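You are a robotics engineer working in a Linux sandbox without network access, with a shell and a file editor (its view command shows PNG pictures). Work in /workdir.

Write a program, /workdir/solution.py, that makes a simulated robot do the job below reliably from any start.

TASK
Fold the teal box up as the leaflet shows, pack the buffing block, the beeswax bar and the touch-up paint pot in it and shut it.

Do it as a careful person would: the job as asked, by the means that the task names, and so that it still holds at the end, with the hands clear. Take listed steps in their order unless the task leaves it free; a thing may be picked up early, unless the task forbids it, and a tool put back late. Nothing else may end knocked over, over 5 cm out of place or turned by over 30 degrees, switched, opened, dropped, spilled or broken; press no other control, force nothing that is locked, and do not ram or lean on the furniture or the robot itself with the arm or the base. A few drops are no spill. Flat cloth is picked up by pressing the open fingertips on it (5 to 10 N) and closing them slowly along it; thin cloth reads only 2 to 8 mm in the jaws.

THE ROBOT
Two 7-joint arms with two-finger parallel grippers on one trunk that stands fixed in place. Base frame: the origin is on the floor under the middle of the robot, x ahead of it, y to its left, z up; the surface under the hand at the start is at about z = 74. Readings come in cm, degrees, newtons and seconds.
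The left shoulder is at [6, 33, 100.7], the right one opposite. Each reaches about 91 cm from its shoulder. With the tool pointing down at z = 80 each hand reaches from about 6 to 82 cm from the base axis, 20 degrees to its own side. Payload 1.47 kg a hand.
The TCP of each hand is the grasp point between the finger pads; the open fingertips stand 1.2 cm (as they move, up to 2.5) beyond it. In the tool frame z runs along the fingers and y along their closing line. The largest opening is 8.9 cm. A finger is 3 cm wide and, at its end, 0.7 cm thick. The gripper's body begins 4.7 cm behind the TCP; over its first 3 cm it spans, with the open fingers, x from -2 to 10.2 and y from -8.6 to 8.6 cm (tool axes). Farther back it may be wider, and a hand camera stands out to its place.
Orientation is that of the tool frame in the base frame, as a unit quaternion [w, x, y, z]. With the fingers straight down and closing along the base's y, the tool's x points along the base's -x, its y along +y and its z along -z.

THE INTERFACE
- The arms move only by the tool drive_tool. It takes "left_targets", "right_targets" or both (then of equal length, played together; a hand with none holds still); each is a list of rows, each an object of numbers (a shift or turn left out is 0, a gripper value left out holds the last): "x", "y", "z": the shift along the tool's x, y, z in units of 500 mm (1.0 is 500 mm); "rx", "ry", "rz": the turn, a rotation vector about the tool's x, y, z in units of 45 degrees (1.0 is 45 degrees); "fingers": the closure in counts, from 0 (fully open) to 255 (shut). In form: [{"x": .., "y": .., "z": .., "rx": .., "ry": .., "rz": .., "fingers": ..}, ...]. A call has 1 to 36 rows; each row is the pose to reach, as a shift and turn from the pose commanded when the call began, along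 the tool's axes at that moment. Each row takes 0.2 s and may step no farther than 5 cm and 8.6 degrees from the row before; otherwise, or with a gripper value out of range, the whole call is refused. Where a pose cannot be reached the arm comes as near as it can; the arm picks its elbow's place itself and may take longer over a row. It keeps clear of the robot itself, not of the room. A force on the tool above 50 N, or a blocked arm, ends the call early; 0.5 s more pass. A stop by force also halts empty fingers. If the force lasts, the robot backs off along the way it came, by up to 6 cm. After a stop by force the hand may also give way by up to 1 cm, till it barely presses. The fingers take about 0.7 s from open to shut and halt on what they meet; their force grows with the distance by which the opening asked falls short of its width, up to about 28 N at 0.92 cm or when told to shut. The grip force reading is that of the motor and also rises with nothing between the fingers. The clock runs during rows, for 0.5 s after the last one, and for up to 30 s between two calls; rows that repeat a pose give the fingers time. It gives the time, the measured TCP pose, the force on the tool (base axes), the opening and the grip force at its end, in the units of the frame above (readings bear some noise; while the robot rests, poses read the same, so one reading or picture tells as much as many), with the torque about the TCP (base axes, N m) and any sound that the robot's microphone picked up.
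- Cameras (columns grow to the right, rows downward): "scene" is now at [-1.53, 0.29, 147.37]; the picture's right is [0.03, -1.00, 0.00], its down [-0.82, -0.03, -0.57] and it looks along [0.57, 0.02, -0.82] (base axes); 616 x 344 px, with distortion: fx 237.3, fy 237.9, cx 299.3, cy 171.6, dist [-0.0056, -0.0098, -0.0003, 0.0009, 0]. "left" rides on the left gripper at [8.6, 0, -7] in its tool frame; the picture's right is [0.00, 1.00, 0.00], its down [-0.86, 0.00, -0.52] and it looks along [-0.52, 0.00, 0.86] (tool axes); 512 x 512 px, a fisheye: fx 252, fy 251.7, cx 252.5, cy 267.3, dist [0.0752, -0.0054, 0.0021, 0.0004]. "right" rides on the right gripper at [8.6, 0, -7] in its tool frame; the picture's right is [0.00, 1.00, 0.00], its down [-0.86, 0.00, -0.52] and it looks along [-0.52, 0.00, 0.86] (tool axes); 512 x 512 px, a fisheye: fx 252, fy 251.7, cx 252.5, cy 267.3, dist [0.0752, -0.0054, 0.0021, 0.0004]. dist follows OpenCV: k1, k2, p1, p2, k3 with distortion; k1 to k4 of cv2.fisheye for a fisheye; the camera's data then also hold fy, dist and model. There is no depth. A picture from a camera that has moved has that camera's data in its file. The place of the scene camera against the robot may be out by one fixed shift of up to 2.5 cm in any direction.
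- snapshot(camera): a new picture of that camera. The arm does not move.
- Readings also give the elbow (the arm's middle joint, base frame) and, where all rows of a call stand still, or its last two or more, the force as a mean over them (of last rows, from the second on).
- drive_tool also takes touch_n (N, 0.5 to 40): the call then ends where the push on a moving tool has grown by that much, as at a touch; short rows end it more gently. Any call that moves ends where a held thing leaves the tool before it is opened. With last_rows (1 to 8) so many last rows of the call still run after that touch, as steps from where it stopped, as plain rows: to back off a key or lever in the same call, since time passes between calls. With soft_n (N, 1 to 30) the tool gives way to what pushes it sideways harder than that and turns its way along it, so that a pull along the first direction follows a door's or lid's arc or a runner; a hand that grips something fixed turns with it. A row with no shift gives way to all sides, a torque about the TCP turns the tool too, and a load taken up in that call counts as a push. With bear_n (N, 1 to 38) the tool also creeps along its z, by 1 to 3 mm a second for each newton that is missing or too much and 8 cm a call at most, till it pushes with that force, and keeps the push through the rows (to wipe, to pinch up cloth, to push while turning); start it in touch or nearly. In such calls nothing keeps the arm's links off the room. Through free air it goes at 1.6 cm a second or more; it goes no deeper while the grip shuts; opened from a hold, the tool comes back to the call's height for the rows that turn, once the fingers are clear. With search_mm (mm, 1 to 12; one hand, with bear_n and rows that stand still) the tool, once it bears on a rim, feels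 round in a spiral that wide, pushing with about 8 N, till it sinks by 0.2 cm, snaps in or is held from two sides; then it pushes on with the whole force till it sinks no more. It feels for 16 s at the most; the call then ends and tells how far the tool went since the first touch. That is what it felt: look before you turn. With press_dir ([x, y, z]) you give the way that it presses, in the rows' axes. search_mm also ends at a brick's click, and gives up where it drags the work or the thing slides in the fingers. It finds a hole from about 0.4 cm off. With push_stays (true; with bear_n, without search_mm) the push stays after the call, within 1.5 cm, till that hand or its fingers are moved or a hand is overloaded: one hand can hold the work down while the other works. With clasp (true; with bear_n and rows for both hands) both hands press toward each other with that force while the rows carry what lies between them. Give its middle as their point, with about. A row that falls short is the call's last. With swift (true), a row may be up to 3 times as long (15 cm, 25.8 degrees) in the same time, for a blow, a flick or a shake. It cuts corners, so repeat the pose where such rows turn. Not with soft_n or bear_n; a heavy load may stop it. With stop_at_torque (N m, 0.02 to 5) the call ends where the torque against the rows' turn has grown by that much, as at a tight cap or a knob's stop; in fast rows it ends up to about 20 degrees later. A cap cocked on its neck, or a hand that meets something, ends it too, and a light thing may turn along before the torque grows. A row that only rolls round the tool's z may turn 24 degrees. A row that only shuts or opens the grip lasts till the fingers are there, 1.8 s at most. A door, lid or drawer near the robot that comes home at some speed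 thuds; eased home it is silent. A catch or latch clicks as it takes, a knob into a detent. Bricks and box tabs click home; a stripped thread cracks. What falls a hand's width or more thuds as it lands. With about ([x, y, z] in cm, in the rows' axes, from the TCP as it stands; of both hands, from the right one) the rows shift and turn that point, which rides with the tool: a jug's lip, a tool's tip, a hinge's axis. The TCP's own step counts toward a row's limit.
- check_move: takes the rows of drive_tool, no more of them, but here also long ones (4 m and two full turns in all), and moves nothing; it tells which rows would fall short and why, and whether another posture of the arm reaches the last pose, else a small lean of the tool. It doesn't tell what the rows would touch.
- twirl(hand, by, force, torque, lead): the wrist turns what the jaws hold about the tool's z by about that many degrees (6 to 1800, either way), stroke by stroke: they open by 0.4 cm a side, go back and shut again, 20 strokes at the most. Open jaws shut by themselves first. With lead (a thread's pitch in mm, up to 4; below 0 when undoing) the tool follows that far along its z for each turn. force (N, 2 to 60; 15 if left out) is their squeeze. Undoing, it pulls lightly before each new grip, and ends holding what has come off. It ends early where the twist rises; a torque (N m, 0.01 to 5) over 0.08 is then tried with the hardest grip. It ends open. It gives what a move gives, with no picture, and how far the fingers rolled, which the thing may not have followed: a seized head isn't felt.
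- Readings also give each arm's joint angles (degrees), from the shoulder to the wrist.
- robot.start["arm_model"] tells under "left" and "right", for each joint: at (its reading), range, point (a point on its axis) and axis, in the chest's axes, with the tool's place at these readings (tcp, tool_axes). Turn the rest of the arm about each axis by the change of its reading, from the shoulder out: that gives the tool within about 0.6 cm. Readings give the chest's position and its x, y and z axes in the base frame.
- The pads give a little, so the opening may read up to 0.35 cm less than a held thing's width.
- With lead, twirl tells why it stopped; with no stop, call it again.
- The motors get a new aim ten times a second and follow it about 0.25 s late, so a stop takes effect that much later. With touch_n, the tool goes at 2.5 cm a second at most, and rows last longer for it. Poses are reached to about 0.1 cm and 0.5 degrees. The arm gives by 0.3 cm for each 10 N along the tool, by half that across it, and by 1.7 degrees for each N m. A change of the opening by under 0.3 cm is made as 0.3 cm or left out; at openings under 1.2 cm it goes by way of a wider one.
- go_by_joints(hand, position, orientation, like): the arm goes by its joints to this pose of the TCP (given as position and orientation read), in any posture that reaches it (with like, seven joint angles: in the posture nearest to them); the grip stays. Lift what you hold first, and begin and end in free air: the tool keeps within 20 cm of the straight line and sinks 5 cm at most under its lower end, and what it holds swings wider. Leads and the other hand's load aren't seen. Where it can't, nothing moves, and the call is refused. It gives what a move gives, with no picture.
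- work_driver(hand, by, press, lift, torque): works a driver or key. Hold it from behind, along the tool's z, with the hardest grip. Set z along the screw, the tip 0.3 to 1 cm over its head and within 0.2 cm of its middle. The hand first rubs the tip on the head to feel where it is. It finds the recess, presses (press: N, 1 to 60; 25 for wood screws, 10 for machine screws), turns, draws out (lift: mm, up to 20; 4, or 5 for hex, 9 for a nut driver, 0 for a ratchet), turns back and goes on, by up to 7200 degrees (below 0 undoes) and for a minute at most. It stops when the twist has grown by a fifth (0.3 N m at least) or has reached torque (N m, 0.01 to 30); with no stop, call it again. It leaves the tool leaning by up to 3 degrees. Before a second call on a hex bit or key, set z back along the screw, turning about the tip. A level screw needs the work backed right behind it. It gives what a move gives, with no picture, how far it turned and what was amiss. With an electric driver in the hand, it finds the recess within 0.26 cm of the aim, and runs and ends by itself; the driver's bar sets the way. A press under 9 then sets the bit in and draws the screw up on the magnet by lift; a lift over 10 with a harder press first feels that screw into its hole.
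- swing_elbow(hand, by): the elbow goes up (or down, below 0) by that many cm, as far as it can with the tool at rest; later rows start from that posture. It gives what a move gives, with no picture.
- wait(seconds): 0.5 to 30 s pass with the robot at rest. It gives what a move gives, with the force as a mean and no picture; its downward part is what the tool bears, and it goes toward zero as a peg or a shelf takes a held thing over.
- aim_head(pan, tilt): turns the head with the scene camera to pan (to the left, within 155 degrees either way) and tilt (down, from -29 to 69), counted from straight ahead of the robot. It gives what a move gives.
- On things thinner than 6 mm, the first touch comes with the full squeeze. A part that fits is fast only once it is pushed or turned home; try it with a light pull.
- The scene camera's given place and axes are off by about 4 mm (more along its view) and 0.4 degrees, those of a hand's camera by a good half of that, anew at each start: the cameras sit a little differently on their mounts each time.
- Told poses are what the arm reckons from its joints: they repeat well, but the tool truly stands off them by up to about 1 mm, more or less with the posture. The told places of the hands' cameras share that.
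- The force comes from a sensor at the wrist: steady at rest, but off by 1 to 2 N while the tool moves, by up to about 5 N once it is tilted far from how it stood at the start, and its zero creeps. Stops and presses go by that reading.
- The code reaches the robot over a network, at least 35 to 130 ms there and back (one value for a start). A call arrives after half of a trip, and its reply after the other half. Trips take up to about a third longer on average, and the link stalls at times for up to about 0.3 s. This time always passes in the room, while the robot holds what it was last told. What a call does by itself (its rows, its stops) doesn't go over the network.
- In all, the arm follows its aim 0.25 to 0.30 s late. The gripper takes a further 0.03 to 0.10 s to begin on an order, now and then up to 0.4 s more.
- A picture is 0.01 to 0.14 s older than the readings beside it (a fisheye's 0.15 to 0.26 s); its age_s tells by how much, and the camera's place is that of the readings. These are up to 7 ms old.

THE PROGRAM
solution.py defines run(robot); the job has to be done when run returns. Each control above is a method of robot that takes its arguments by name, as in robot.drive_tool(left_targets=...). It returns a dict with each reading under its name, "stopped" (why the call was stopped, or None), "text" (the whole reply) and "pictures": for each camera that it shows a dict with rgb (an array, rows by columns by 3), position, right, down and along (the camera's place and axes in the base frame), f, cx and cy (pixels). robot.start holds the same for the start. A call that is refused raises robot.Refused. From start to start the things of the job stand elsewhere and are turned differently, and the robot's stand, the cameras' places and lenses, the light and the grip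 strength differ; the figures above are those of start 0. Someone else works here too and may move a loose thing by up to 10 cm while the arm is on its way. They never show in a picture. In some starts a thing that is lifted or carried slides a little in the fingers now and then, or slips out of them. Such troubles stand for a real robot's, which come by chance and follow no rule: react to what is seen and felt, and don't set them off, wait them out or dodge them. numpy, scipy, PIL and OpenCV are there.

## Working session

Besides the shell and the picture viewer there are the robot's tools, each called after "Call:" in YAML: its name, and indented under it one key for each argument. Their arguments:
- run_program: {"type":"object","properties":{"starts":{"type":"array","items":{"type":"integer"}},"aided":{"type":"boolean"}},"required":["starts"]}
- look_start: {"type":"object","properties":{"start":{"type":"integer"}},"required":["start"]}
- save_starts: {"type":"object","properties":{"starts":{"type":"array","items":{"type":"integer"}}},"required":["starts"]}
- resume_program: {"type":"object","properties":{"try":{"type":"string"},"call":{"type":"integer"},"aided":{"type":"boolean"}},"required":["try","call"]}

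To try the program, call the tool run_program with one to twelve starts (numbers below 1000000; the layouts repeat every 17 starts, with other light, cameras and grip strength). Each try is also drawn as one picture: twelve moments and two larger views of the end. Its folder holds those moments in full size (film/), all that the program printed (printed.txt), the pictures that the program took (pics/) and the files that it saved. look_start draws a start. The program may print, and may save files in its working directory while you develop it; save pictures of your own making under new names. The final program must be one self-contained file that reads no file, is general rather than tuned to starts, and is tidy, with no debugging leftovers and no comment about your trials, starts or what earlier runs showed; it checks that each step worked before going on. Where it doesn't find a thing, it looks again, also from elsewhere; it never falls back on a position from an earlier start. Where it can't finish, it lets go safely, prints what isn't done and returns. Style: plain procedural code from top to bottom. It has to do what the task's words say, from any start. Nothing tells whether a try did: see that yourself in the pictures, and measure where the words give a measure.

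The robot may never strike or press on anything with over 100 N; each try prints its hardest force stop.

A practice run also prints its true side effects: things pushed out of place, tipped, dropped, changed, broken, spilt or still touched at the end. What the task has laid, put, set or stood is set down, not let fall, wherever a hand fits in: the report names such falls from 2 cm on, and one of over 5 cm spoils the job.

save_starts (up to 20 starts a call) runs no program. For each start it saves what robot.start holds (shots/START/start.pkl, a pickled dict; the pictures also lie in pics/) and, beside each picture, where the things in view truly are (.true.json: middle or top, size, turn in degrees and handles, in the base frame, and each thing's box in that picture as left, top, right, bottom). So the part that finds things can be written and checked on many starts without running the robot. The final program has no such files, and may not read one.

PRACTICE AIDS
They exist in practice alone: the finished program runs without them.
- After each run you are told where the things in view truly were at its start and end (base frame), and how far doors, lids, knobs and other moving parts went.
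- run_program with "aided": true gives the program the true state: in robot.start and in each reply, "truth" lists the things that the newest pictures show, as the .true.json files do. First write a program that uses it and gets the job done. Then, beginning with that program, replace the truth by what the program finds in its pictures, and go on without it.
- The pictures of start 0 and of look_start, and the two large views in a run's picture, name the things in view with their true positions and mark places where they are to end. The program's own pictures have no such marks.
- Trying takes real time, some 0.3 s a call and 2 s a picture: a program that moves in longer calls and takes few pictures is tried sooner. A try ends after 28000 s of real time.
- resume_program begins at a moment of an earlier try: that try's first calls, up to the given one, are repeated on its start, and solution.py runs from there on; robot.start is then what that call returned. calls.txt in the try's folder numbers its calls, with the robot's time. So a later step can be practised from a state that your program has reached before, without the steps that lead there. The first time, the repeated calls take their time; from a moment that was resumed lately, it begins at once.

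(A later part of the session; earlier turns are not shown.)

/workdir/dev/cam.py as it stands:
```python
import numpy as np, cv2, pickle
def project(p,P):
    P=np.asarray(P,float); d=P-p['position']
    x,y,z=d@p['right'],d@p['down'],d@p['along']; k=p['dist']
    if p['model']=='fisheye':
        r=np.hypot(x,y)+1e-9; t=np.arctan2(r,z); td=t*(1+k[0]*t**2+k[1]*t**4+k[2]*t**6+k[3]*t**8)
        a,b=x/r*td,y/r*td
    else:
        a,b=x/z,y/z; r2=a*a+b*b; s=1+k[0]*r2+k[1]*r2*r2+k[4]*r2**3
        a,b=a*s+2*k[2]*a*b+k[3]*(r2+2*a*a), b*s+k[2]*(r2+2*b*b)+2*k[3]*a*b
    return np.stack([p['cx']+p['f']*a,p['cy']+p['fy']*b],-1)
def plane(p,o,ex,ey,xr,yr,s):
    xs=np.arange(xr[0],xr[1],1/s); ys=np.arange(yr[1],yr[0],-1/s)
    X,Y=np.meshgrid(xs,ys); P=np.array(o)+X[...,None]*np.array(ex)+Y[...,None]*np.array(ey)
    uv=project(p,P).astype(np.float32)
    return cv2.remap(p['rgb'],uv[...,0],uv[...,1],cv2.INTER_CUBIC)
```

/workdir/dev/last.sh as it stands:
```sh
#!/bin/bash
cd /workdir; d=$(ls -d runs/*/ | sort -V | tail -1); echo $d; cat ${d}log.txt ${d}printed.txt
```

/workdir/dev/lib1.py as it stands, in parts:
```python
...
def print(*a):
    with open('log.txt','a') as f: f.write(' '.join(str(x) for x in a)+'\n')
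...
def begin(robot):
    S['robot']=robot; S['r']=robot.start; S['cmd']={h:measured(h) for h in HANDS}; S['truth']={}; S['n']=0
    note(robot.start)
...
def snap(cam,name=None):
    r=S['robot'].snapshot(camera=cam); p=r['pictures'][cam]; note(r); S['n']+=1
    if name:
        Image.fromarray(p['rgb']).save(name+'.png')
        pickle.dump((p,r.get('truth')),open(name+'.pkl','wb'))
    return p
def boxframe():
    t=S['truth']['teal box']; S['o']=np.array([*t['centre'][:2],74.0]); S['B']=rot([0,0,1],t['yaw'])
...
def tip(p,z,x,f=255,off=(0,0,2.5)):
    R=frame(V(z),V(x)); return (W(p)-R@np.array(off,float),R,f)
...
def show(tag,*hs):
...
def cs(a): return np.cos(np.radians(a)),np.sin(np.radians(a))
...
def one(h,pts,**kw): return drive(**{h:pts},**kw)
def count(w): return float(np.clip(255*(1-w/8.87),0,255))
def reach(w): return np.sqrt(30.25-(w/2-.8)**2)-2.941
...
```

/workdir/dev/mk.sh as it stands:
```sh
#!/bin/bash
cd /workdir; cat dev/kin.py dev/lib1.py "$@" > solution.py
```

View /workdir/pics/a.png

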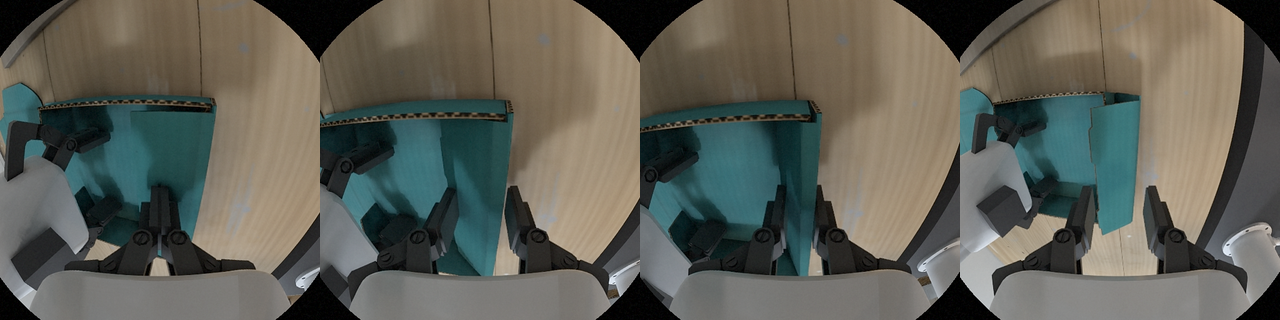

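```bash
cd /workdir
cat > dev/e.py <<'EOF'
def run(robot):
    begin(robot); boxframe()
    X=1.5; w=4.4
    def N(y,z,t,w=w): return tip((X,y,z),(0,cs(t)[1],-cs(t)[0]),(1,0,0),count(w),(0,w/2,reach(w)))
    one('right',[N(-15,10,30),N(-15,6,30)])
    one('right',[N(*a) for a in ((-13,5.5,35),(-10.5,4.2,35),(-9,4,33),(-7.6,4,30),(-7.55,3.5,20),(-7.55,2.5,12),(-7.55,1.6,8))],step=.5); show('down','right')
    for v,z,t in ((3.7,1.0,5),(2.9,.7,3),(2.2,.8,2),(1.6,1.1,2)):
        one('right',[N(-7.55,z,t,v)]*3,step=.5); show(f'close {v}','right')
    def G(z,t,y=-7.55): p=N(y,z,t,1.2); return (p[0],p[1],255)
    one('right',[G(1.3,2)]*4); show('pinch','right')
    for z,t in ((1.7,2),(1.7,10),(1.3,10),(.9,0),(1.3,0),(1.3,10),(1.3,0)):
        one('right',[G(z,t)]*2,step=.3,ang=3); show(f'{z} {t}','right')
    snap('right','r3')
    one('right',[N(-9.06,2,0,4)]*4); show('open','right')
    one('right',[N(-9.06,6.5,8,4),N(-11,10,8,4)]); show('clear','right')
    snap('right','r4')
EOF
dev/mk.sh dev/st.py dev/e.py
```

```text
(no output)
```

Call:
resume_program:
  try: "runs/027_start10"
  call: 70
  aided: true

```text
start 10: the program ran to its end; ended at 237 s after 18 calls; force stops 0; side effects: care box is still touched; picture: runs/028_start10/film.png
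truly, at the start (base frame, cm): teal box middle [42.3, 11.4, 74.1], turned -94.0 degrees; buffing block middle [59.4, -12.2, 75.9], turned 97.0 degrees; teal box inside top [42.5, 11.4, 74.3], turned -94.0 degrees; beeswax bar middle [51.5, -13.9, 75.9], turned 108.0 degrees; touch-up paint pot middle [43.7, -15.5, 76.1], turned 102.0 degrees; teal box left back ear middle [52.8, 21.8, 74.1], turned to 0.0 degrees (shut 90.0, open 0.0); teal box left side middle [43.1, 22.4, 74.1], turned to 0.0 degrees (shut 90.0, open 0.0); teal box back wall middle [52.1, 10.7, 74.1], turned to -0.0 degrees (shut 90.0, open 0.0); teal box left lid wing middle [62.4, 20.1, 74.1], turned to 0.0 degrees (shut 90.0, open 0.0); teal box left front ear middle [33.1, 23.1, 74.1], turned to -0.0 degrees (shut 90.0, open 0.0); teal box lid middle [61.4, 10.1, 74.1], turned to 0.0 degrees (shut 90.0, open 0.0); teal box front wall middle [32.5, 12.1, 74.1], turned to -0.0 degrees (shut 90.0, open 0.0); small goods board middle [51.5, -13.9, 74.4], turned 102.0 degrees; teal box wall top middle [29.8, 12.2, 74.1], turned to -0.0 degrees (shut 90.0, open 0.0); teal box right back ear middle [51.3, -0.3, 74.1], turned to 0.0 degrees (shut 90.0, open 0.0); teal box right side middle [41.6, 0.4, 74.1], turned to 0.0 degrees (shut 90.0, open 0.0)
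truly, at the end (base frame, cm): teal box middle [42.9, 11.3, 74.1], turned -94.0 degrees; buffing block middle [59.4, -12.2, 75.9], turned 97.0 degrees; teal box inside top [43.0, 11.2, 74.3], turned -94.0 degrees; beeswax bar middle [51.5, -13.9, 75.9], turned 108.0 degrees; touch-up paint pot middle [43.7, -15.5, 76.1], turned 102.0 degrees; teal box back wall middle [52.7, 10.6, 74.1], turned to 0.1 degrees (shut 90.0, open 0.0); teal box left back ear middle [51.0, 16.8, 76.6], turned to 76.1 degrees (shut 90.0, open 0.0); teal box right back ear middle [50.1, 4.7, 76.6], turned to 78.0 degrees (shut 90.0, open 0.0); teal box wall top middle [35.8, 11.7, 79.0], turned to 75.8 degrees (shut 90.0, open 0.0); teal box left side middle [43.5, 19.9, 76.6], turned to 89.7 degrees (shut 90.0, open 0.0); teal box right side middle [42.3, 2.6, 76.6], turned to 89.4 degrees (shut 90.0, open 0.0); teal box inner wall middle [36.2, 11.7, 76.8], turned to 103.1 degrees (shut 90.0, open 0.0); teal box front wall middle [35.5, 11.8, 76.6], turned to 89.6 degrees (shut 90.0, open 0.0); teal box right front ear middle [35.4, 6.0, 76.6], turned to 89.6 degrees (shut 90.0, open 0.0); teal box left front ear middle [36.2, 17.5, 76.6], turned to 89.6 degrees (shut 90.0, open 0.0); teal box lid middle [62.0, 9.9, 74.2], turned to -0.1 degrees (shut 90.0, open 0.0)
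truly, parts that move: teal box left back ear turns from 90 (shut) to 0 (open) degrees: 0 at the start, -20.5 to 148.7 on the way, 76.1 at the end; teal box left side turns from 90 (shut) to 0 (open) degrees: 0 at the start, 0 to 143.4 on the way, 89.7 at the end; teal box back wall turns from 90 (shut) to 0 (open) degrees: -0 at the start, -0 to 1.3 on the way, 0.1 at the end; teal box left lid wing turns from 90 (shut) to 0 (open) degrees: 0 at the start, 0 to 0 on the way, 0 at the end; teal box left front ear turns from 90 (shut) to 0 (open) degrees: -0 at the start, -20.6 to 146.9 on the way, 89.6 at the end; teal box lid turns from 90 (shut) to 0 (open) degrees: 0 at the start, -0.2 to 0 on the way, -0.1 at the end; teal box front wall turns from 90 (shut) to 0 (open) degrees: -0 at the start, -0 to 93.9 on the way, 89.6 at the end; teal box wall top turns from 90 (shut) to 0 (open) degrees: -0 at the start, -0.1 to 98.2 on the way, 75.8 at the end
```

```bash
cd /workdir; dev/last.sh
```

```text
runs/028_start10/
  2 down      LS=90 RS=90 LF=93 RF=93 LB=76 RB=78 FW=91 WT=98 IW=29 box=0.0,0.0,0.1,-94,t0 r:(1.41,-5.38,2.14) F=(1,-1,7) o=4.51
  3 close 3.7 LF=92 RF=92 IW=40 r:(1.30,-5.72,1.53) F=(-0,-2,6) o=3.65
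  4 close 2.9 LF=90 RF=90 IW=55 r:(1.33,-6.19,1.23) F=(-1,-2,6) o=2.73
  5 close 2.2 IW=60 r:(1.33,-6.32,1.16) F=(-2,1,3) o=2.43
  6 close 1.6 RF=90 FW=89 WT=89 IW=74 r:(1.41,-6.58,1.21) F=(-3,3,0) o=2.13
  7 pinch     WT=81 IW=86 r:(1.45,-6.70,1.35) F=(-3,5,0) o=1.84
  8 1.7 2     FW=90 WT=70 IW=108 BW=1 box=0.1,-0.1,0.3,-94,t1 r:(1.46,-7.02,1.60) F=(-2,0,0) o=1.08
  9 1.7 10    WT=65 BW=0 box=0.2,-0.2,0.2,-94,t0 r:(1.57,-7.01,1.49) F=(-3,4,-5) o=1.4
 10 1.3 10    r:(1.53,-7.02,1.41) F=(-1,2,0) o=1.4
 11 0.9 0     WT=71 r:(1.46,-7.21,1.31) F=(5,-5,5) o=0.92
 12 1.3 0     r:(1.45,-7.20,1.31) F=(1,-4,2) o=0.92
 13 1.3 10    WT=66 r:(1.50,-6.98,1.43) F=(-2,2,0) o=1.4
 14 1.3 0     WT=71 IW=109 r:(1.48,-7.21,1.37) F=(1,-4,1) o=0.92
 16 open      RS=89 WT=75 IW=104 r:(1.48,-7.11,1.96) F=(-0,-0,0) o=4.05
 17 clear     r:(1.58,-9.03,10.23) F=(-0,-0,0) o=4.05
```

```bash
cd /workdir
cat > /tmp/t.py <<'EOF'
import sys; sys.path.insert(0,'dev')
from cam import *
from PIL import Image, ImageDraw
import json
ims=[]
for k in range(17):
    s=pickle.load(open(f'shots/{k}/start.pkl','rb')); p=s['pictures']['scene']
    im=plane(p,[0,0,74],[0,-1,0],[1,0,0],(-50,55),(10,100),2.4)
    im=(255*(im/255.)**0.7).astype(np.uint8)
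    I=Image.fromarray(im); d=ImageDraw.Draw(I)
    for x in range(20,100,10): d.line([(0,(100-x)*2.4),(6,(100-x)*2.4)],fill='red'); d.text((8,(100-x)*2.4-5),str(x),fill='yellow')
    d.text((225,2),str(k),fill='red')
    ims.append(np.array(I))
ims+=[ims[0]*0]*3
Image.fromarray(np.vstack([np.hstack(ims[i:i+5]) for i in range(0,20,5)])).save('pics/a.png')
EOF
python3 /tmp/t.py; python3 -c "
import json,glob
for f in sorted(glob.glob('shots/3/*.true.json')+glob.glob('shots/3/pics/*.true.json')): print(f,[t['name'] for t in json.load(open(f))] if isinstance(json.load(open(f)),list) else list(json.load(open(f))))" | cut -c1-500
```

```text
shots/3/pics/000_left.true.json ['time_s', 'things']
shots/3/pics/000_right.true.json ['time_s', 'things']
shots/3/pics/000_scene.true.json ['time_s', 'things']
```

View /workdir/pics/a.png

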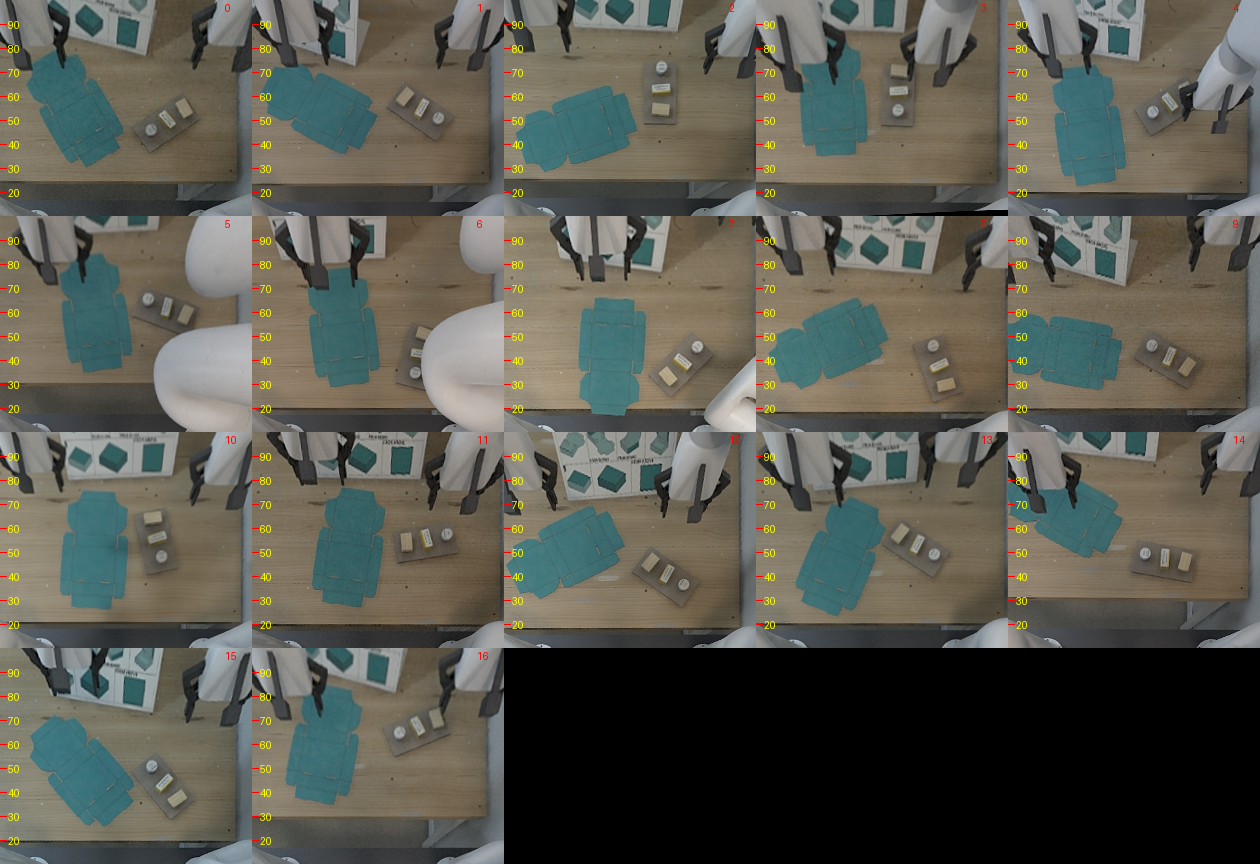

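```bash
cd /workdir; echo ------; cat dev/lib1.py; echo ------; cat dev/st.py; echo ------; cat dev/e.py; cat dev/mk.sh dev/last.sh; ls runs | tail -5
```

```text
------
import numpy as np, json, pickle
from scipy.spatial.transform import Rotation as Rot
from PIL import Image
np.set_printoptions(precision=2,suppress=True,linewidth=200)
S = {}
def print(*a):
    with open('log.txt','a') as f: f.write(' '.join(str(x) for x in a)+'\n')
HANDS=('left','right')
def q2R(q): return Rot.from_quat([q[1],q[2],q[3],q[0]]).as_matrix()
def R2q(R):
    q=Rot.from_matrix(R).as_quat(); return [float(q[3]),float(q[0]),float(q[1]),float(q[2])]
def rot(axis,deg):
    a=np.array(axis,float); return Rot.from_rotvec(a/np.linalg.norm(a)*np.radians(deg)).as_matrix()
def measured(h):
    r=S['r']; return np.array(r[h+'_position'],float), q2R(r[h+'_orientation'])
def frame(z,x):
    z=np.array(z,float); z/=np.linalg.norm(z); x=np.array(x,float); x-=z*(x@z); x/=np.linalg.norm(x)
    return np.column_stack([x,np.cross(z,x),z])
def begin(robot):
    S['robot']=robot; S['r']=robot.start; S['cmd']={h:measured(h) for h in HANDS}; S['truth']={}; S['n']=0
    note(robot.start)
def note(r):
    if r.get('truth'):
        for t in S['truth'].values(): t['old']=True
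    for t in r.get('truth') or []: S['truth'][t['name'].replace('teal box ','')]=t
def drive(step=4.0,ang=7.5,**kw):
    """left/right: lists of (p,R,f) of equal length"""
    paths={h:kw.pop(h) for h in HANDS if h in kw}
    n=len(next(iter(paths.values())))
    dense={h:[] for h in paths}; prev={h:S['cmd'][h] for h in paths}
    for i in range(n):
        k=1; seg={}
        for h in paths:
            p,R,f=paths[h][i]; p=np.array(p,float); p0,R0=prev[h]
            rv=Rot.from_matrix(R0.T@R).as_rotvec()
            k=max(k,int(np.ceil(max(np.linalg.norm(p-p0)/step,np.degrees(np.linalg.norm(rv))/ang)-1e-6)))
            seg[h]=(p0,R0,p,rv,f); prev[h]=(p,R)
        for h,(p0,R0,p,rv,f) in seg.items():
            dense[h]+=[(p0+(p-p0)*j/k,R0@Rot.from_rotvec(rv*j/k).as_matrix(),f) for j in range(1,k+1)]
    N=len(next(iter(dense.values())))
    for a in range(0,N,36):
        args={}
        for h in dense:
            p0,R0=S['cmd'][h]; rows=[]
            for p,R,f in dense[h][a:a+36]:
                d=R0.T@(p-p0)/50; b=Rot.from_matrix(R0.T@R).as_rotvec(degrees=True)/45
                row=dict(zip(('x','y','z','rx','ry','rz'),map(float,[*d,*b])))
                if f is not None: row['fingers']=float(f)
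                rows.append(row)
            args[h+'_targets']=rows
        r=S['r']=S['robot'].drive_tool(**args,**kw); note(r); S['n']+=1
        if r['stopped'] and 'left the tool' in r['text'] and not S.get('carry'):
            for h in HANDS: S['cmd'][h]=measured(h)
            import re; k=int(re.search(r'row (\d+)',r['text']).group(1))
            return drive(step,ang,**{h:dense[h][a+k-1:] for h in dense},**kw)
        for h in dense: S['cmd'][h]=dense[h][a:a+36][-1][:2]
        if r['stopped'] or 'bear_n' in kw or 'soft_n' in kw:
            for h in (HANDS if r['stopped'] and 'touch_n' not in kw else dense): S['cmd'][h]=measured(h)
        if extra(r): print('   !',S['n'],extra(r))
        if r['stopped']: break
    return r
def extra(r):
    return ' | '.join(l for l in r['text'].split('\n') if 'as much as was asked' not in l and not l.startswith(('time','left_','right_','chest','head','left joints','right joints','stops so far')))
def snap(cam,name=None):
    r=S['robot'].snapshot(camera=cam); p=r['pictures'][cam]; note(r); S['n']+=1
    if name:
        Image.fromarray(p['rgb']).save(name+'.png')
        pickle.dump((p,r.get('truth')),open(name+'.pkl','wb'))
    return p
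def boxframe():
    t=S['truth']['teal box']; S['o']=np.array([*t['centre'][:2],74.0]); S['B']=rot([0,0,1],t['yaw'])
def W(p): return S['o']+S['B']@np.array(p,float)
def V(v): return S['B']@np.array(v,float)
def tip(p,z,x,f=255,off=(0,0,2.5)):
    R=frame(V(z),V(x)); return (W(p)-R@np.array(off,float),R,f)
SH={'left side':'LS','right side':'RS','left front ear':'LF','right front ear':'RF','left back ear':'LB','right back ear':'RB','front wall':'FW','wall top':'WT','inner wall':'IW','back wall':'BW','lid':'LID','left lid wing':'LW','right lid wing':'RW','lid flap':'FL'}
def show(tag,*hs):
    T=S['truth']; L=S.setdefault('last',{}); s=f'{S["n"]:3d} {tag:9s}'
    for k,v in SH.items():
        if k in T and abs(T[k]['now']-L.get(k,0))>0.9: s+=f' {v}={T[k]["now"]:.0f}'; L[k]=T[k]['now']
    b=T.get('teal box')
    if b:
        v=np.array([*b['centre'],b['yaw']/3,b['tilt']/3])
        if 'b' not in L or np.abs(v-L['b']).max()>.25:
            L['b']=v; d=S['B'].T@(np.array(b['centre'])-S['o'])
            s+=f' box={d[0]:.1f},{d[1]:.1f},{d[2]:.1f},{b["yaw"]:.0f},t{b["tilt"]}'
    for h in hs:
        p,R=measured(h); s+=f' {h[0]}:{fmt(tp(h),2)} F={fmt(force(h),0)}'+(f' o={S["r"][h+"_opening"]}' if S["r"][h+"_opening"]>0.05 else '')
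    print(s)
def nominal(h,p,R,j3=0,j7=0):
    s=1 if h=='right' else -1
    w=p-R[:,2]*24.7
    a=np.degrees(np.arctan2(w[1]+33*s,w[0]-6))*s
    best=None
    for q7 in (j7,j7+100,j7-100):
        q0=np.array([a-j3,20,j3,110,0,45,q7])
        q,e=ik(h,p,R,q0,pull=lambda q:np.array([0,0,(j3-q[2])*.5,0,0,0,0]))
        c=e*1e4+abs(q[2]-j3)+abs(q[4])*.3+abs(q[6]-j7)*.1
        if best is None or c<best[0]: best=(c,q)
    return best[1]
def joints(h,pose,j3=0,j7=0):
    p,R=pose[:2]; q=nominal(h,p,R,j3,j7)
    r=S['r']=S['robot'].go_by_joints(hand=h,position=[float(v) for v in p],orientation=R2q(R),like=[float(v) for v in q]); note(r); S['n']+=1
    S['cmd'][h]=(p,R) if not r['stopped'] else measured(h)
    if extra(r): print('   !',S['n'],extra(r))
    print('   q',h,np.round(q),r[h+'_joint angles'])
def here(h): return (*S['cmd'][h],None)
def shifted(h,d): return (S['cmd'][h][0]+V(d),S['cmd'][h][1],None)
def tooldir(h,v): return [float(x) for x in S['cmd'][h][1].T@V(v)]
def ang(n): return S['truth'][{v:k for k,v in SH.items()}[n]]['now']
def tp(h):
    p,R=measured(h); return S['B'].T@(p+2.5*R[:,2]-S['o'])
def force(h): return S['B'].T@np.array(S['r'][h+'_wrist_force'])
def fmt(v,n=1): return '('+','.join(f'{x:.{n}f}' for x in v)+')'
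def wait(t):
    r=S['r']=S['robot'].wait(seconds=t); note(r); S['n']+=1
def cs(a): return np.cos(np.radians(a)),np.sin(np.radians(a))
DOWN=(0,0,-1)
SIDE={'left':-1,'right':1}
def both(pts,**kw):
    return drive(**{h:[p(s) for p in pts] for h,s in SIDE.items()},**kw)
def one(h,pts,**kw): return drive(**{h:pts},**kw)
def count(w): return float(np.clip(255*(1-w/8.87),0,255))
def reach(w): return np.sqrt(30.25-(w/2-.8)**2)-2.941
def hold(h,p,x,w=8.87,n=15,z=DOWN,up=9):
    f=count(w); o=(0,0,reach(w))
    one(h,[tip((p[0],p[1],up),z,x,f,o),tip((p[0],p[1],1.0),z,x,f,o)])
    one(h,[tip((p[0],p[1]-n*.012,.25+1.45*np.hypot(z[0],z[1])-n/22),z,x,f,o)],step=.4)
def lift(h,z):
    p,R=S['cmd'][h]; one(h,[(np.array([p[0],p[1],74+z+2.5]),R,None)])
------
FAR=(0,1,0)
def sides():
    def P(x,z): return lambda s: tip((s*(x+1.45),2,z),DOWN,(s,0,0))
    def arc(r,a): return P(8.65+r*cs(a)[0],0.0+r*cs(a)[1])
    for h,s in SIDE.items(): joints(h,P(14.2,12)(s),0,110)
    both([P(14.2,2),P(14.2,0.6),P(14.2,-.15),P(14.2,-.15)])
    both([P(12.8,-.15)],step=0.2)
    both([arc(3.9,8),arc(3.6,15),arc(3.5,25),arc(3.6,35),arc(3.9,45),arc(4.15,60),arc(4.3,75)],step=0.3); show('lift','left','right')
    both([P(10.3,5.3),P(12,5.5),P(13.5,8)],step=1); show('rest')
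def ears(s,alpha=85,top=150,hold_s=30):
    boxframe()
    w,hd=('right','left') if s>0 else ('left','right'); cam=(s,0,0)
    c,sn=cs(alpha); u=np.array([s*c,0,sn]); n=np.array([-s*sn,0,c]); Y=np.array([0,1.,0])
    def Q(x,z): return tip((s*(x+1.45),0,z),DOWN,cam)
    def face(a,r=3.3): return Q(8.65+r*cs(a)[0]+.15*cs(a)[1],.1+r*cs(a)[1]-.15*cs(a)[0])
    one(w,[Q(14,9)])
    hold(hd,(-s*4.5,0),(-s,0,0),n=20)
    one(w,[Q(14,1),Q(13,1)])
    one(w,[Q(8.65+4.7*cs(a)[0],4.8*cs(a)[1]-1.7) for a in (35,45,60,75)]+[face(a) for a in (90,105,120,135,150)],step=.7); show('side max',w,hd)
    wait(hold_s); show('held',w)
    one(w,[face(a) for a in (135,120,105,90)]+[Q(11,3.2)],step=1.5); show('side')
    for e in (-1,1):
        def P(b,r=3.6,up=1.2,gap=0):
            cb,sb=cs(b); d=1.45*abs(cb)+.7*abs(sb)+.15+gap
            return tip(np.array([s*8.65,e*7.07,.15])+u*1.2+n*(r*sb-d*cb)+Y*e*(r*cb+d*sb)+[0,0,up-1.2],DOWN,cam)
        one(w,[P(0,up=8,gap=2),P(0,gap=2)])
        one(w,[P(b) for b in np.arange(0,top+1,top/10)],step=1)
        show('ear max',w)
        one(w,[P(b) for b in np.arange(top,50,-15)]+[P(50,up=8)],step=2)
        show('ear')
    one(w,[Q(11,8),Q(11,2.5),Q(8.6,2.5),Q(8.6,2.5)]); show('nudge',w)
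    one(w,[Q(11,2.5),Q(13.5,10)]); show('nudged')
    lift(hd,10)
    one(hd,[tip((-s*15,0,10),DOWN,(-s,0,0))])
def front_lift():
    boxframe()
    one('right',[tip((12,-19.8,12),DOWN,(1,0,0)),tip((4,-19.8,12),DOWN,FAR)])
    hold('left',(0,3.5),FAR,n=25,z=(0,-cs(15)[1],-cs(15)[0]),up=11)
    def P(y,z): return tip((4.7,y-1.45,z),DOWN,FAR)
    for attempt in range(5):
        one('right',[P(-18.6,2),P(-18.6,.5),P(-18.6,-.1),P(-18.6,-.1)])
        one('right',[P(-17.1,-.1)],step=0.2); y=tp('right')[1]+1.45; show('bite','right','left')
        def arc(r,a): return P(y+10.3-r*cs(a)[0],r*cs(a)[1])
        for a in (5,10,20,30,45):
            one('right',[arc(9.9,a)],step=0.5); show(f'lift {a}','right')
            if force('right')[1]>-1.5: break
        else: break
        one('right',[P(-18.6,7)])
    one('right',[arc(9.9,a) for a in (60,70)],step=0.5); show(f'lift','right')
    one('right',[P(-12,11.5),P(-19,11)]); show('released','right')
def front_roll(X=1.5):
    def T(y,z,t): return tip((X,y,z),(0,cs(t)[1],-cs(t)[0]),(1,0,0))
    one('right',[T(-19.5,10,0),T(-19.5,2,0)])
    pts=[]
    for a in (25,35,45,60,75,90):
        t=np.interp(a,[25,60],[0,15]); c,s=cs(t)
        pts.append(T(-7.4-10.3*cs(a)[0]+2*s-1.25*c+(.4 if a==90 else 0),.15+10.3*cs(a)[1]-2*c-1.25*s,t))
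    one('right',pts,step=1); show('up','right')
    for f in (20,45,70,90,105,120):
        c,s=cs(f); d=.15+.7*abs(cs(f+15)[0]); one('right',[T(-7.4+3.5*s-d*c,5.05+3.5*c+d*s,15)],step=.7); show(f'roll {f}','right')
    one('right',[T(-4,3,15)],step=.7); show('down','right')
    snap('right','r1')
    one('right',[T(-5,7,15),T(-9,11,15)],step=1); show('off','right')
def front_pinch(X=1.5,w=4.4):
    def N(y,z,t,w=w): return tip((X,y,z),(0,cs(t)[1],-cs(t)[0]),(1,0,0),count(w),(0,w/2,reach(w)))
    one('right',[N(-15,10,30),N(-15,6,30)]); show('pre','right')
    for y,z,t in ((-13,5.5,35),(-10.5,4.2,35),(-9,4,33),(-7.6,4,30),(-7.55,3.5,20),(-7.55,2.5,12),(-7.55,1.6,8)):
        one('right',[N(y,z,t)],step=.5); show(f'{y} {z}','right')
    snap('right','r2')
    for v in (3.4,2.5,1.6):
        one('right',[N(-7.55,1.8,4,v)]*3,step=.5); show(f'close {v}','right')
    p=N(-7.55,1.8,0,.97); one('right',[(p[0],p[1],255)]*4); show('pinch','right')
    snap('right','r3')
    one('right',[N(-9.06,2,0,4)]*4); show('open','right')
    one('right',[N(-9.06,6.5,8,4),N(-11,10,8,4)]); show('clear','right')
    snap('right','r4')
------
def run(robot):
    begin(robot); boxframe()
    X=1.5; w=4.4
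    def N(y,z,t,w=w): return tip((X,y,z),(0,cs(t)[1],-cs(t)[0]),(1,0,0),count(w),(0,w/2,reach(w)))
    one('right',[N(-15,10,30),N(-15,6,30)])
    one('right',[N(*a) for a in ((-13,5.5,35),(-10.5,4.2,35),(-9,4,33),(-7.6,4,30),(-7.55,3.5,20),(-7.55,2.5,12),(-7.55,1.6,8))],step=.5); show('down','right')
    for v,z,t in ((3.7,1.0,5),(2.9,.7,3),(2.2,.8,2),(1.6,1.1,2)):
        one('right',[N(-7.55,z,t,v)]*3,step=.5); show(f'close {v}','right')
    def G(z,t,y=-7.55): p=N(y,z,t,1.2); return (p[0],p[1],255)
    one('right',[G(1.3,2)]*4); show('pinch','right')
    for z,t in ((1.7,2),(1.7,10),(1.3,10),(.9,0),(1.3,0),(1.3,10),(1.3,0)):
        one('right',[G(z,t)]*2,step=.3,ang=3); show(f'{z} {t}','right')
    snap('right','r3')
    one('right',[N(-9.06,2,0,4)]*4); show('open','right')
    one('right',[N(-9.06,6.5,8,4),N(-11,10,8,4)]); show('clear','right')
    snap('right','r4')
#!/bin/bash
cd /workdir; cat dev/kin.py dev/lib1.py "$@" > solution.py
#!/bin/bash
cd /workdir; d=$(ls -d runs/*/ | sort -V | tail -1); echo $d; cat ${d}log.txt ${d}printed.txt
024_start10
025_start10
026_start10
027_start10
028_start10
```

```bash
cd /workdir; cat dev/kin.py; cat dev/cam.py; cat dev/mont.py; ls runs/028_start10 runs/027_start10; tail -20 runs/028_start10/calls.txt
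```

```text
import numpy as np
from scipy.spatial.transform import Rotation as Rot
LO=np.array([-175,-116,-175,-3,-175,-95,-175.]); HI=np.array([175,118,175,181,175,178,175.])
def chain(h):
    s=1 if h=='right' else -1
    P=np.array([[6,0,0],[6,0,0],[6,0,29.3],[11.25,0,29.3],[3.5,0,63.55],[3.5,0,63.55],[-4.1,0,73.25],[-4.1,0,88.23]])+[0,-33*s,100.7]
    A=np.array([[0,0,s],[0,1,0]]*3+[[0,0,s]],float)
    return P,A
def rod(a,t):
    K=np.array([[0,-a[2],a[1]],[a[2],0,-a[0]],[-a[1],a[0],0]]); return np.eye(3)+np.sin(t)*K+(1-np.cos(t))*K@K
CH={h:chain(h) for h in ('left','right')}
def fk(h,q):
    P0,A0=CH[h]; R=np.eye(3); P=[P0[0]]; A=[]
    for j in range(7):
        A.append(R@A0[j]); R=R@rod(A0[j],np.radians(q[j])); P.append(P[-1]+R@(P0[j+1]-P0[j]))
    return np.array(P),np.array(A),R@np.diag([-1,-1,1.])
def ik(h,p,R,q,it=60,pull=None):
    q=np.array(q,float)
    for i in range(it):
        P,A,T=fk(h,q)
        e=np.r_[(p-P[7])/30,Rot.from_matrix(R@T.T).as_rotvec()]
        J=np.vstack([np.cross(A,P[7]-P[:7]).T/30,A.T])
        Ji=J.T@np.linalg.inv(J@J.T+1e-4*np.eye(6))
        d=np.degrees(Ji@e)
        if pull is not None and i<it-8: d+=(np.eye(7)-Ji@J)@pull(q)
        elif np.linalg.norm(e)<1e-4: break
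        q=np.clip(q+d*min(1,20/np.abs(d).max()),LO,HI)
    return q,np.linalg.norm(e)
def sols(h,p,R,n=40,seed=0):
    rng=np.random.default_rng(seed); out=[]
    for k in range(n):
        q0=np.array([rng.uniform(-60,120),rng.uniform(-30,60),rng.uniform(-90,90),rng.uniform(60,140),rng.uniform(-90,90),rng.uniform(20,110),rng.uniform(-150,150)])
        q,e=ik(h,p,R,q0)
        if e<1e-3: out.append(q)
    return out
import numpy as np, cv2, pickle
def project(p,P):
    P=np.asarray(P,float); d=P-p['position']
    x,y,z=d@p['right'],d@p['down'],d@p['along']; k=p['dist']
    if p['model']=='fisheye':
        r=np.hypot(x,y)+1e-9; t=np.arctan2(r,z); td=t*(1+k[0]*t**2+k[1]*t**4+k[2]*t**6+k[3]*t**8)
        a,b=x/r*td,y/r*td
    else:
        a,b=x/z,y/z; r2=a*a+b*b; s=1+k[0]*r2+k[1]*r2*r2+k[4]*r2**3
        a,b=a*s+2*k[2]*a*b+k[3]*(r2+2*a*a), b*s+k[2]*(r2+2*b*b)+2*k[3]*a*b
    return np.stack([p['cx']+p['f']*a,p['cy']+p['fy']*b],-1)
def plane(p,o,ex,ey,xr,yr,s):
    xs=np.arange(xr[0],xr[1],1/s); ys=np.arange(yr[1],yr[0],-1/s)
    X,Y=np.meshgrid(xs,ys); P=np.array(o)+X[...,None]*np.array(ex)+Y[...,None]*np.array(ey)
    uv=project(p,P).astype(np.float32)
    return cv2.remap(p['rgb'],uv[...,0],uv[...,1],cv2.INTER_CUBIC)
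import sys,glob,re,numpy as np
from PIL import Image
# usage: mont.py cols size names...   (names in the last run, or paths)
d=sorted(glob.glob('/workdir/runs/*/'),key=lambda s:int(re.search(r'runs/(\d+)',s).group(1)))[-1]
cols,size=int(sys.argv[1]),int(sys.argv[2]); ims=[]
for n in sys.argv[3:]:
    im=Image.open(n if '/' in n else d+n+'.png').convert('RGB')
    if im.width==616: im=im.crop((150,20,470,340))
    a=np.array(im).astype(float); a=255*(a/255)**0.7
    ims.append(Image.fromarray(a.astype(np.uint8)).resize((size,size),Image.LANCZOS))
m=Image.new('RGB',(cols*size,-(-len(ims)//cols)*size))
for i,im in enumerate(ims): m.paste(im,(i%cols*size,i//cols*size))
m.save('/workdir/pics/a.png')
runs/027_start10:
calls.txt
film
film.png
log.txt
pics
printed.txt
r1.pkl
r1.png
r2.pkl
r2.png
r3.pkl
r3.png
r4.pkl
r4.png
solution.py

runs/028_start10:
calls.txt
film
film.png
log.txt
pics
printed.txt
r3.pkl
r3.png
r4.pkl
r4.png
solution.py
69 204.5 s snapshot
70 207.5 s drive_tool
71 209.0 s drive_tool
72 214.9 s drive_tool
73 216.3 s drive_tool
74 217.6 s drive_tool
75 219.4 s drive_tool
76 221.2 s drive_tool
77 222.6 s drive_tool
78 224.4 s drive_tool
79 225.8 s drive_tool
80 227.1 s drive_tool
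81 228.7 s drive_tool
82 230.0 s drive_tool
83 231.6 s drive_tool
84 233.4 s drive_tool
85 233.5 s snapshot
86 235.1 s drive_tool
87 236.7 s drive_tool
88 236.8 s snapshot
```

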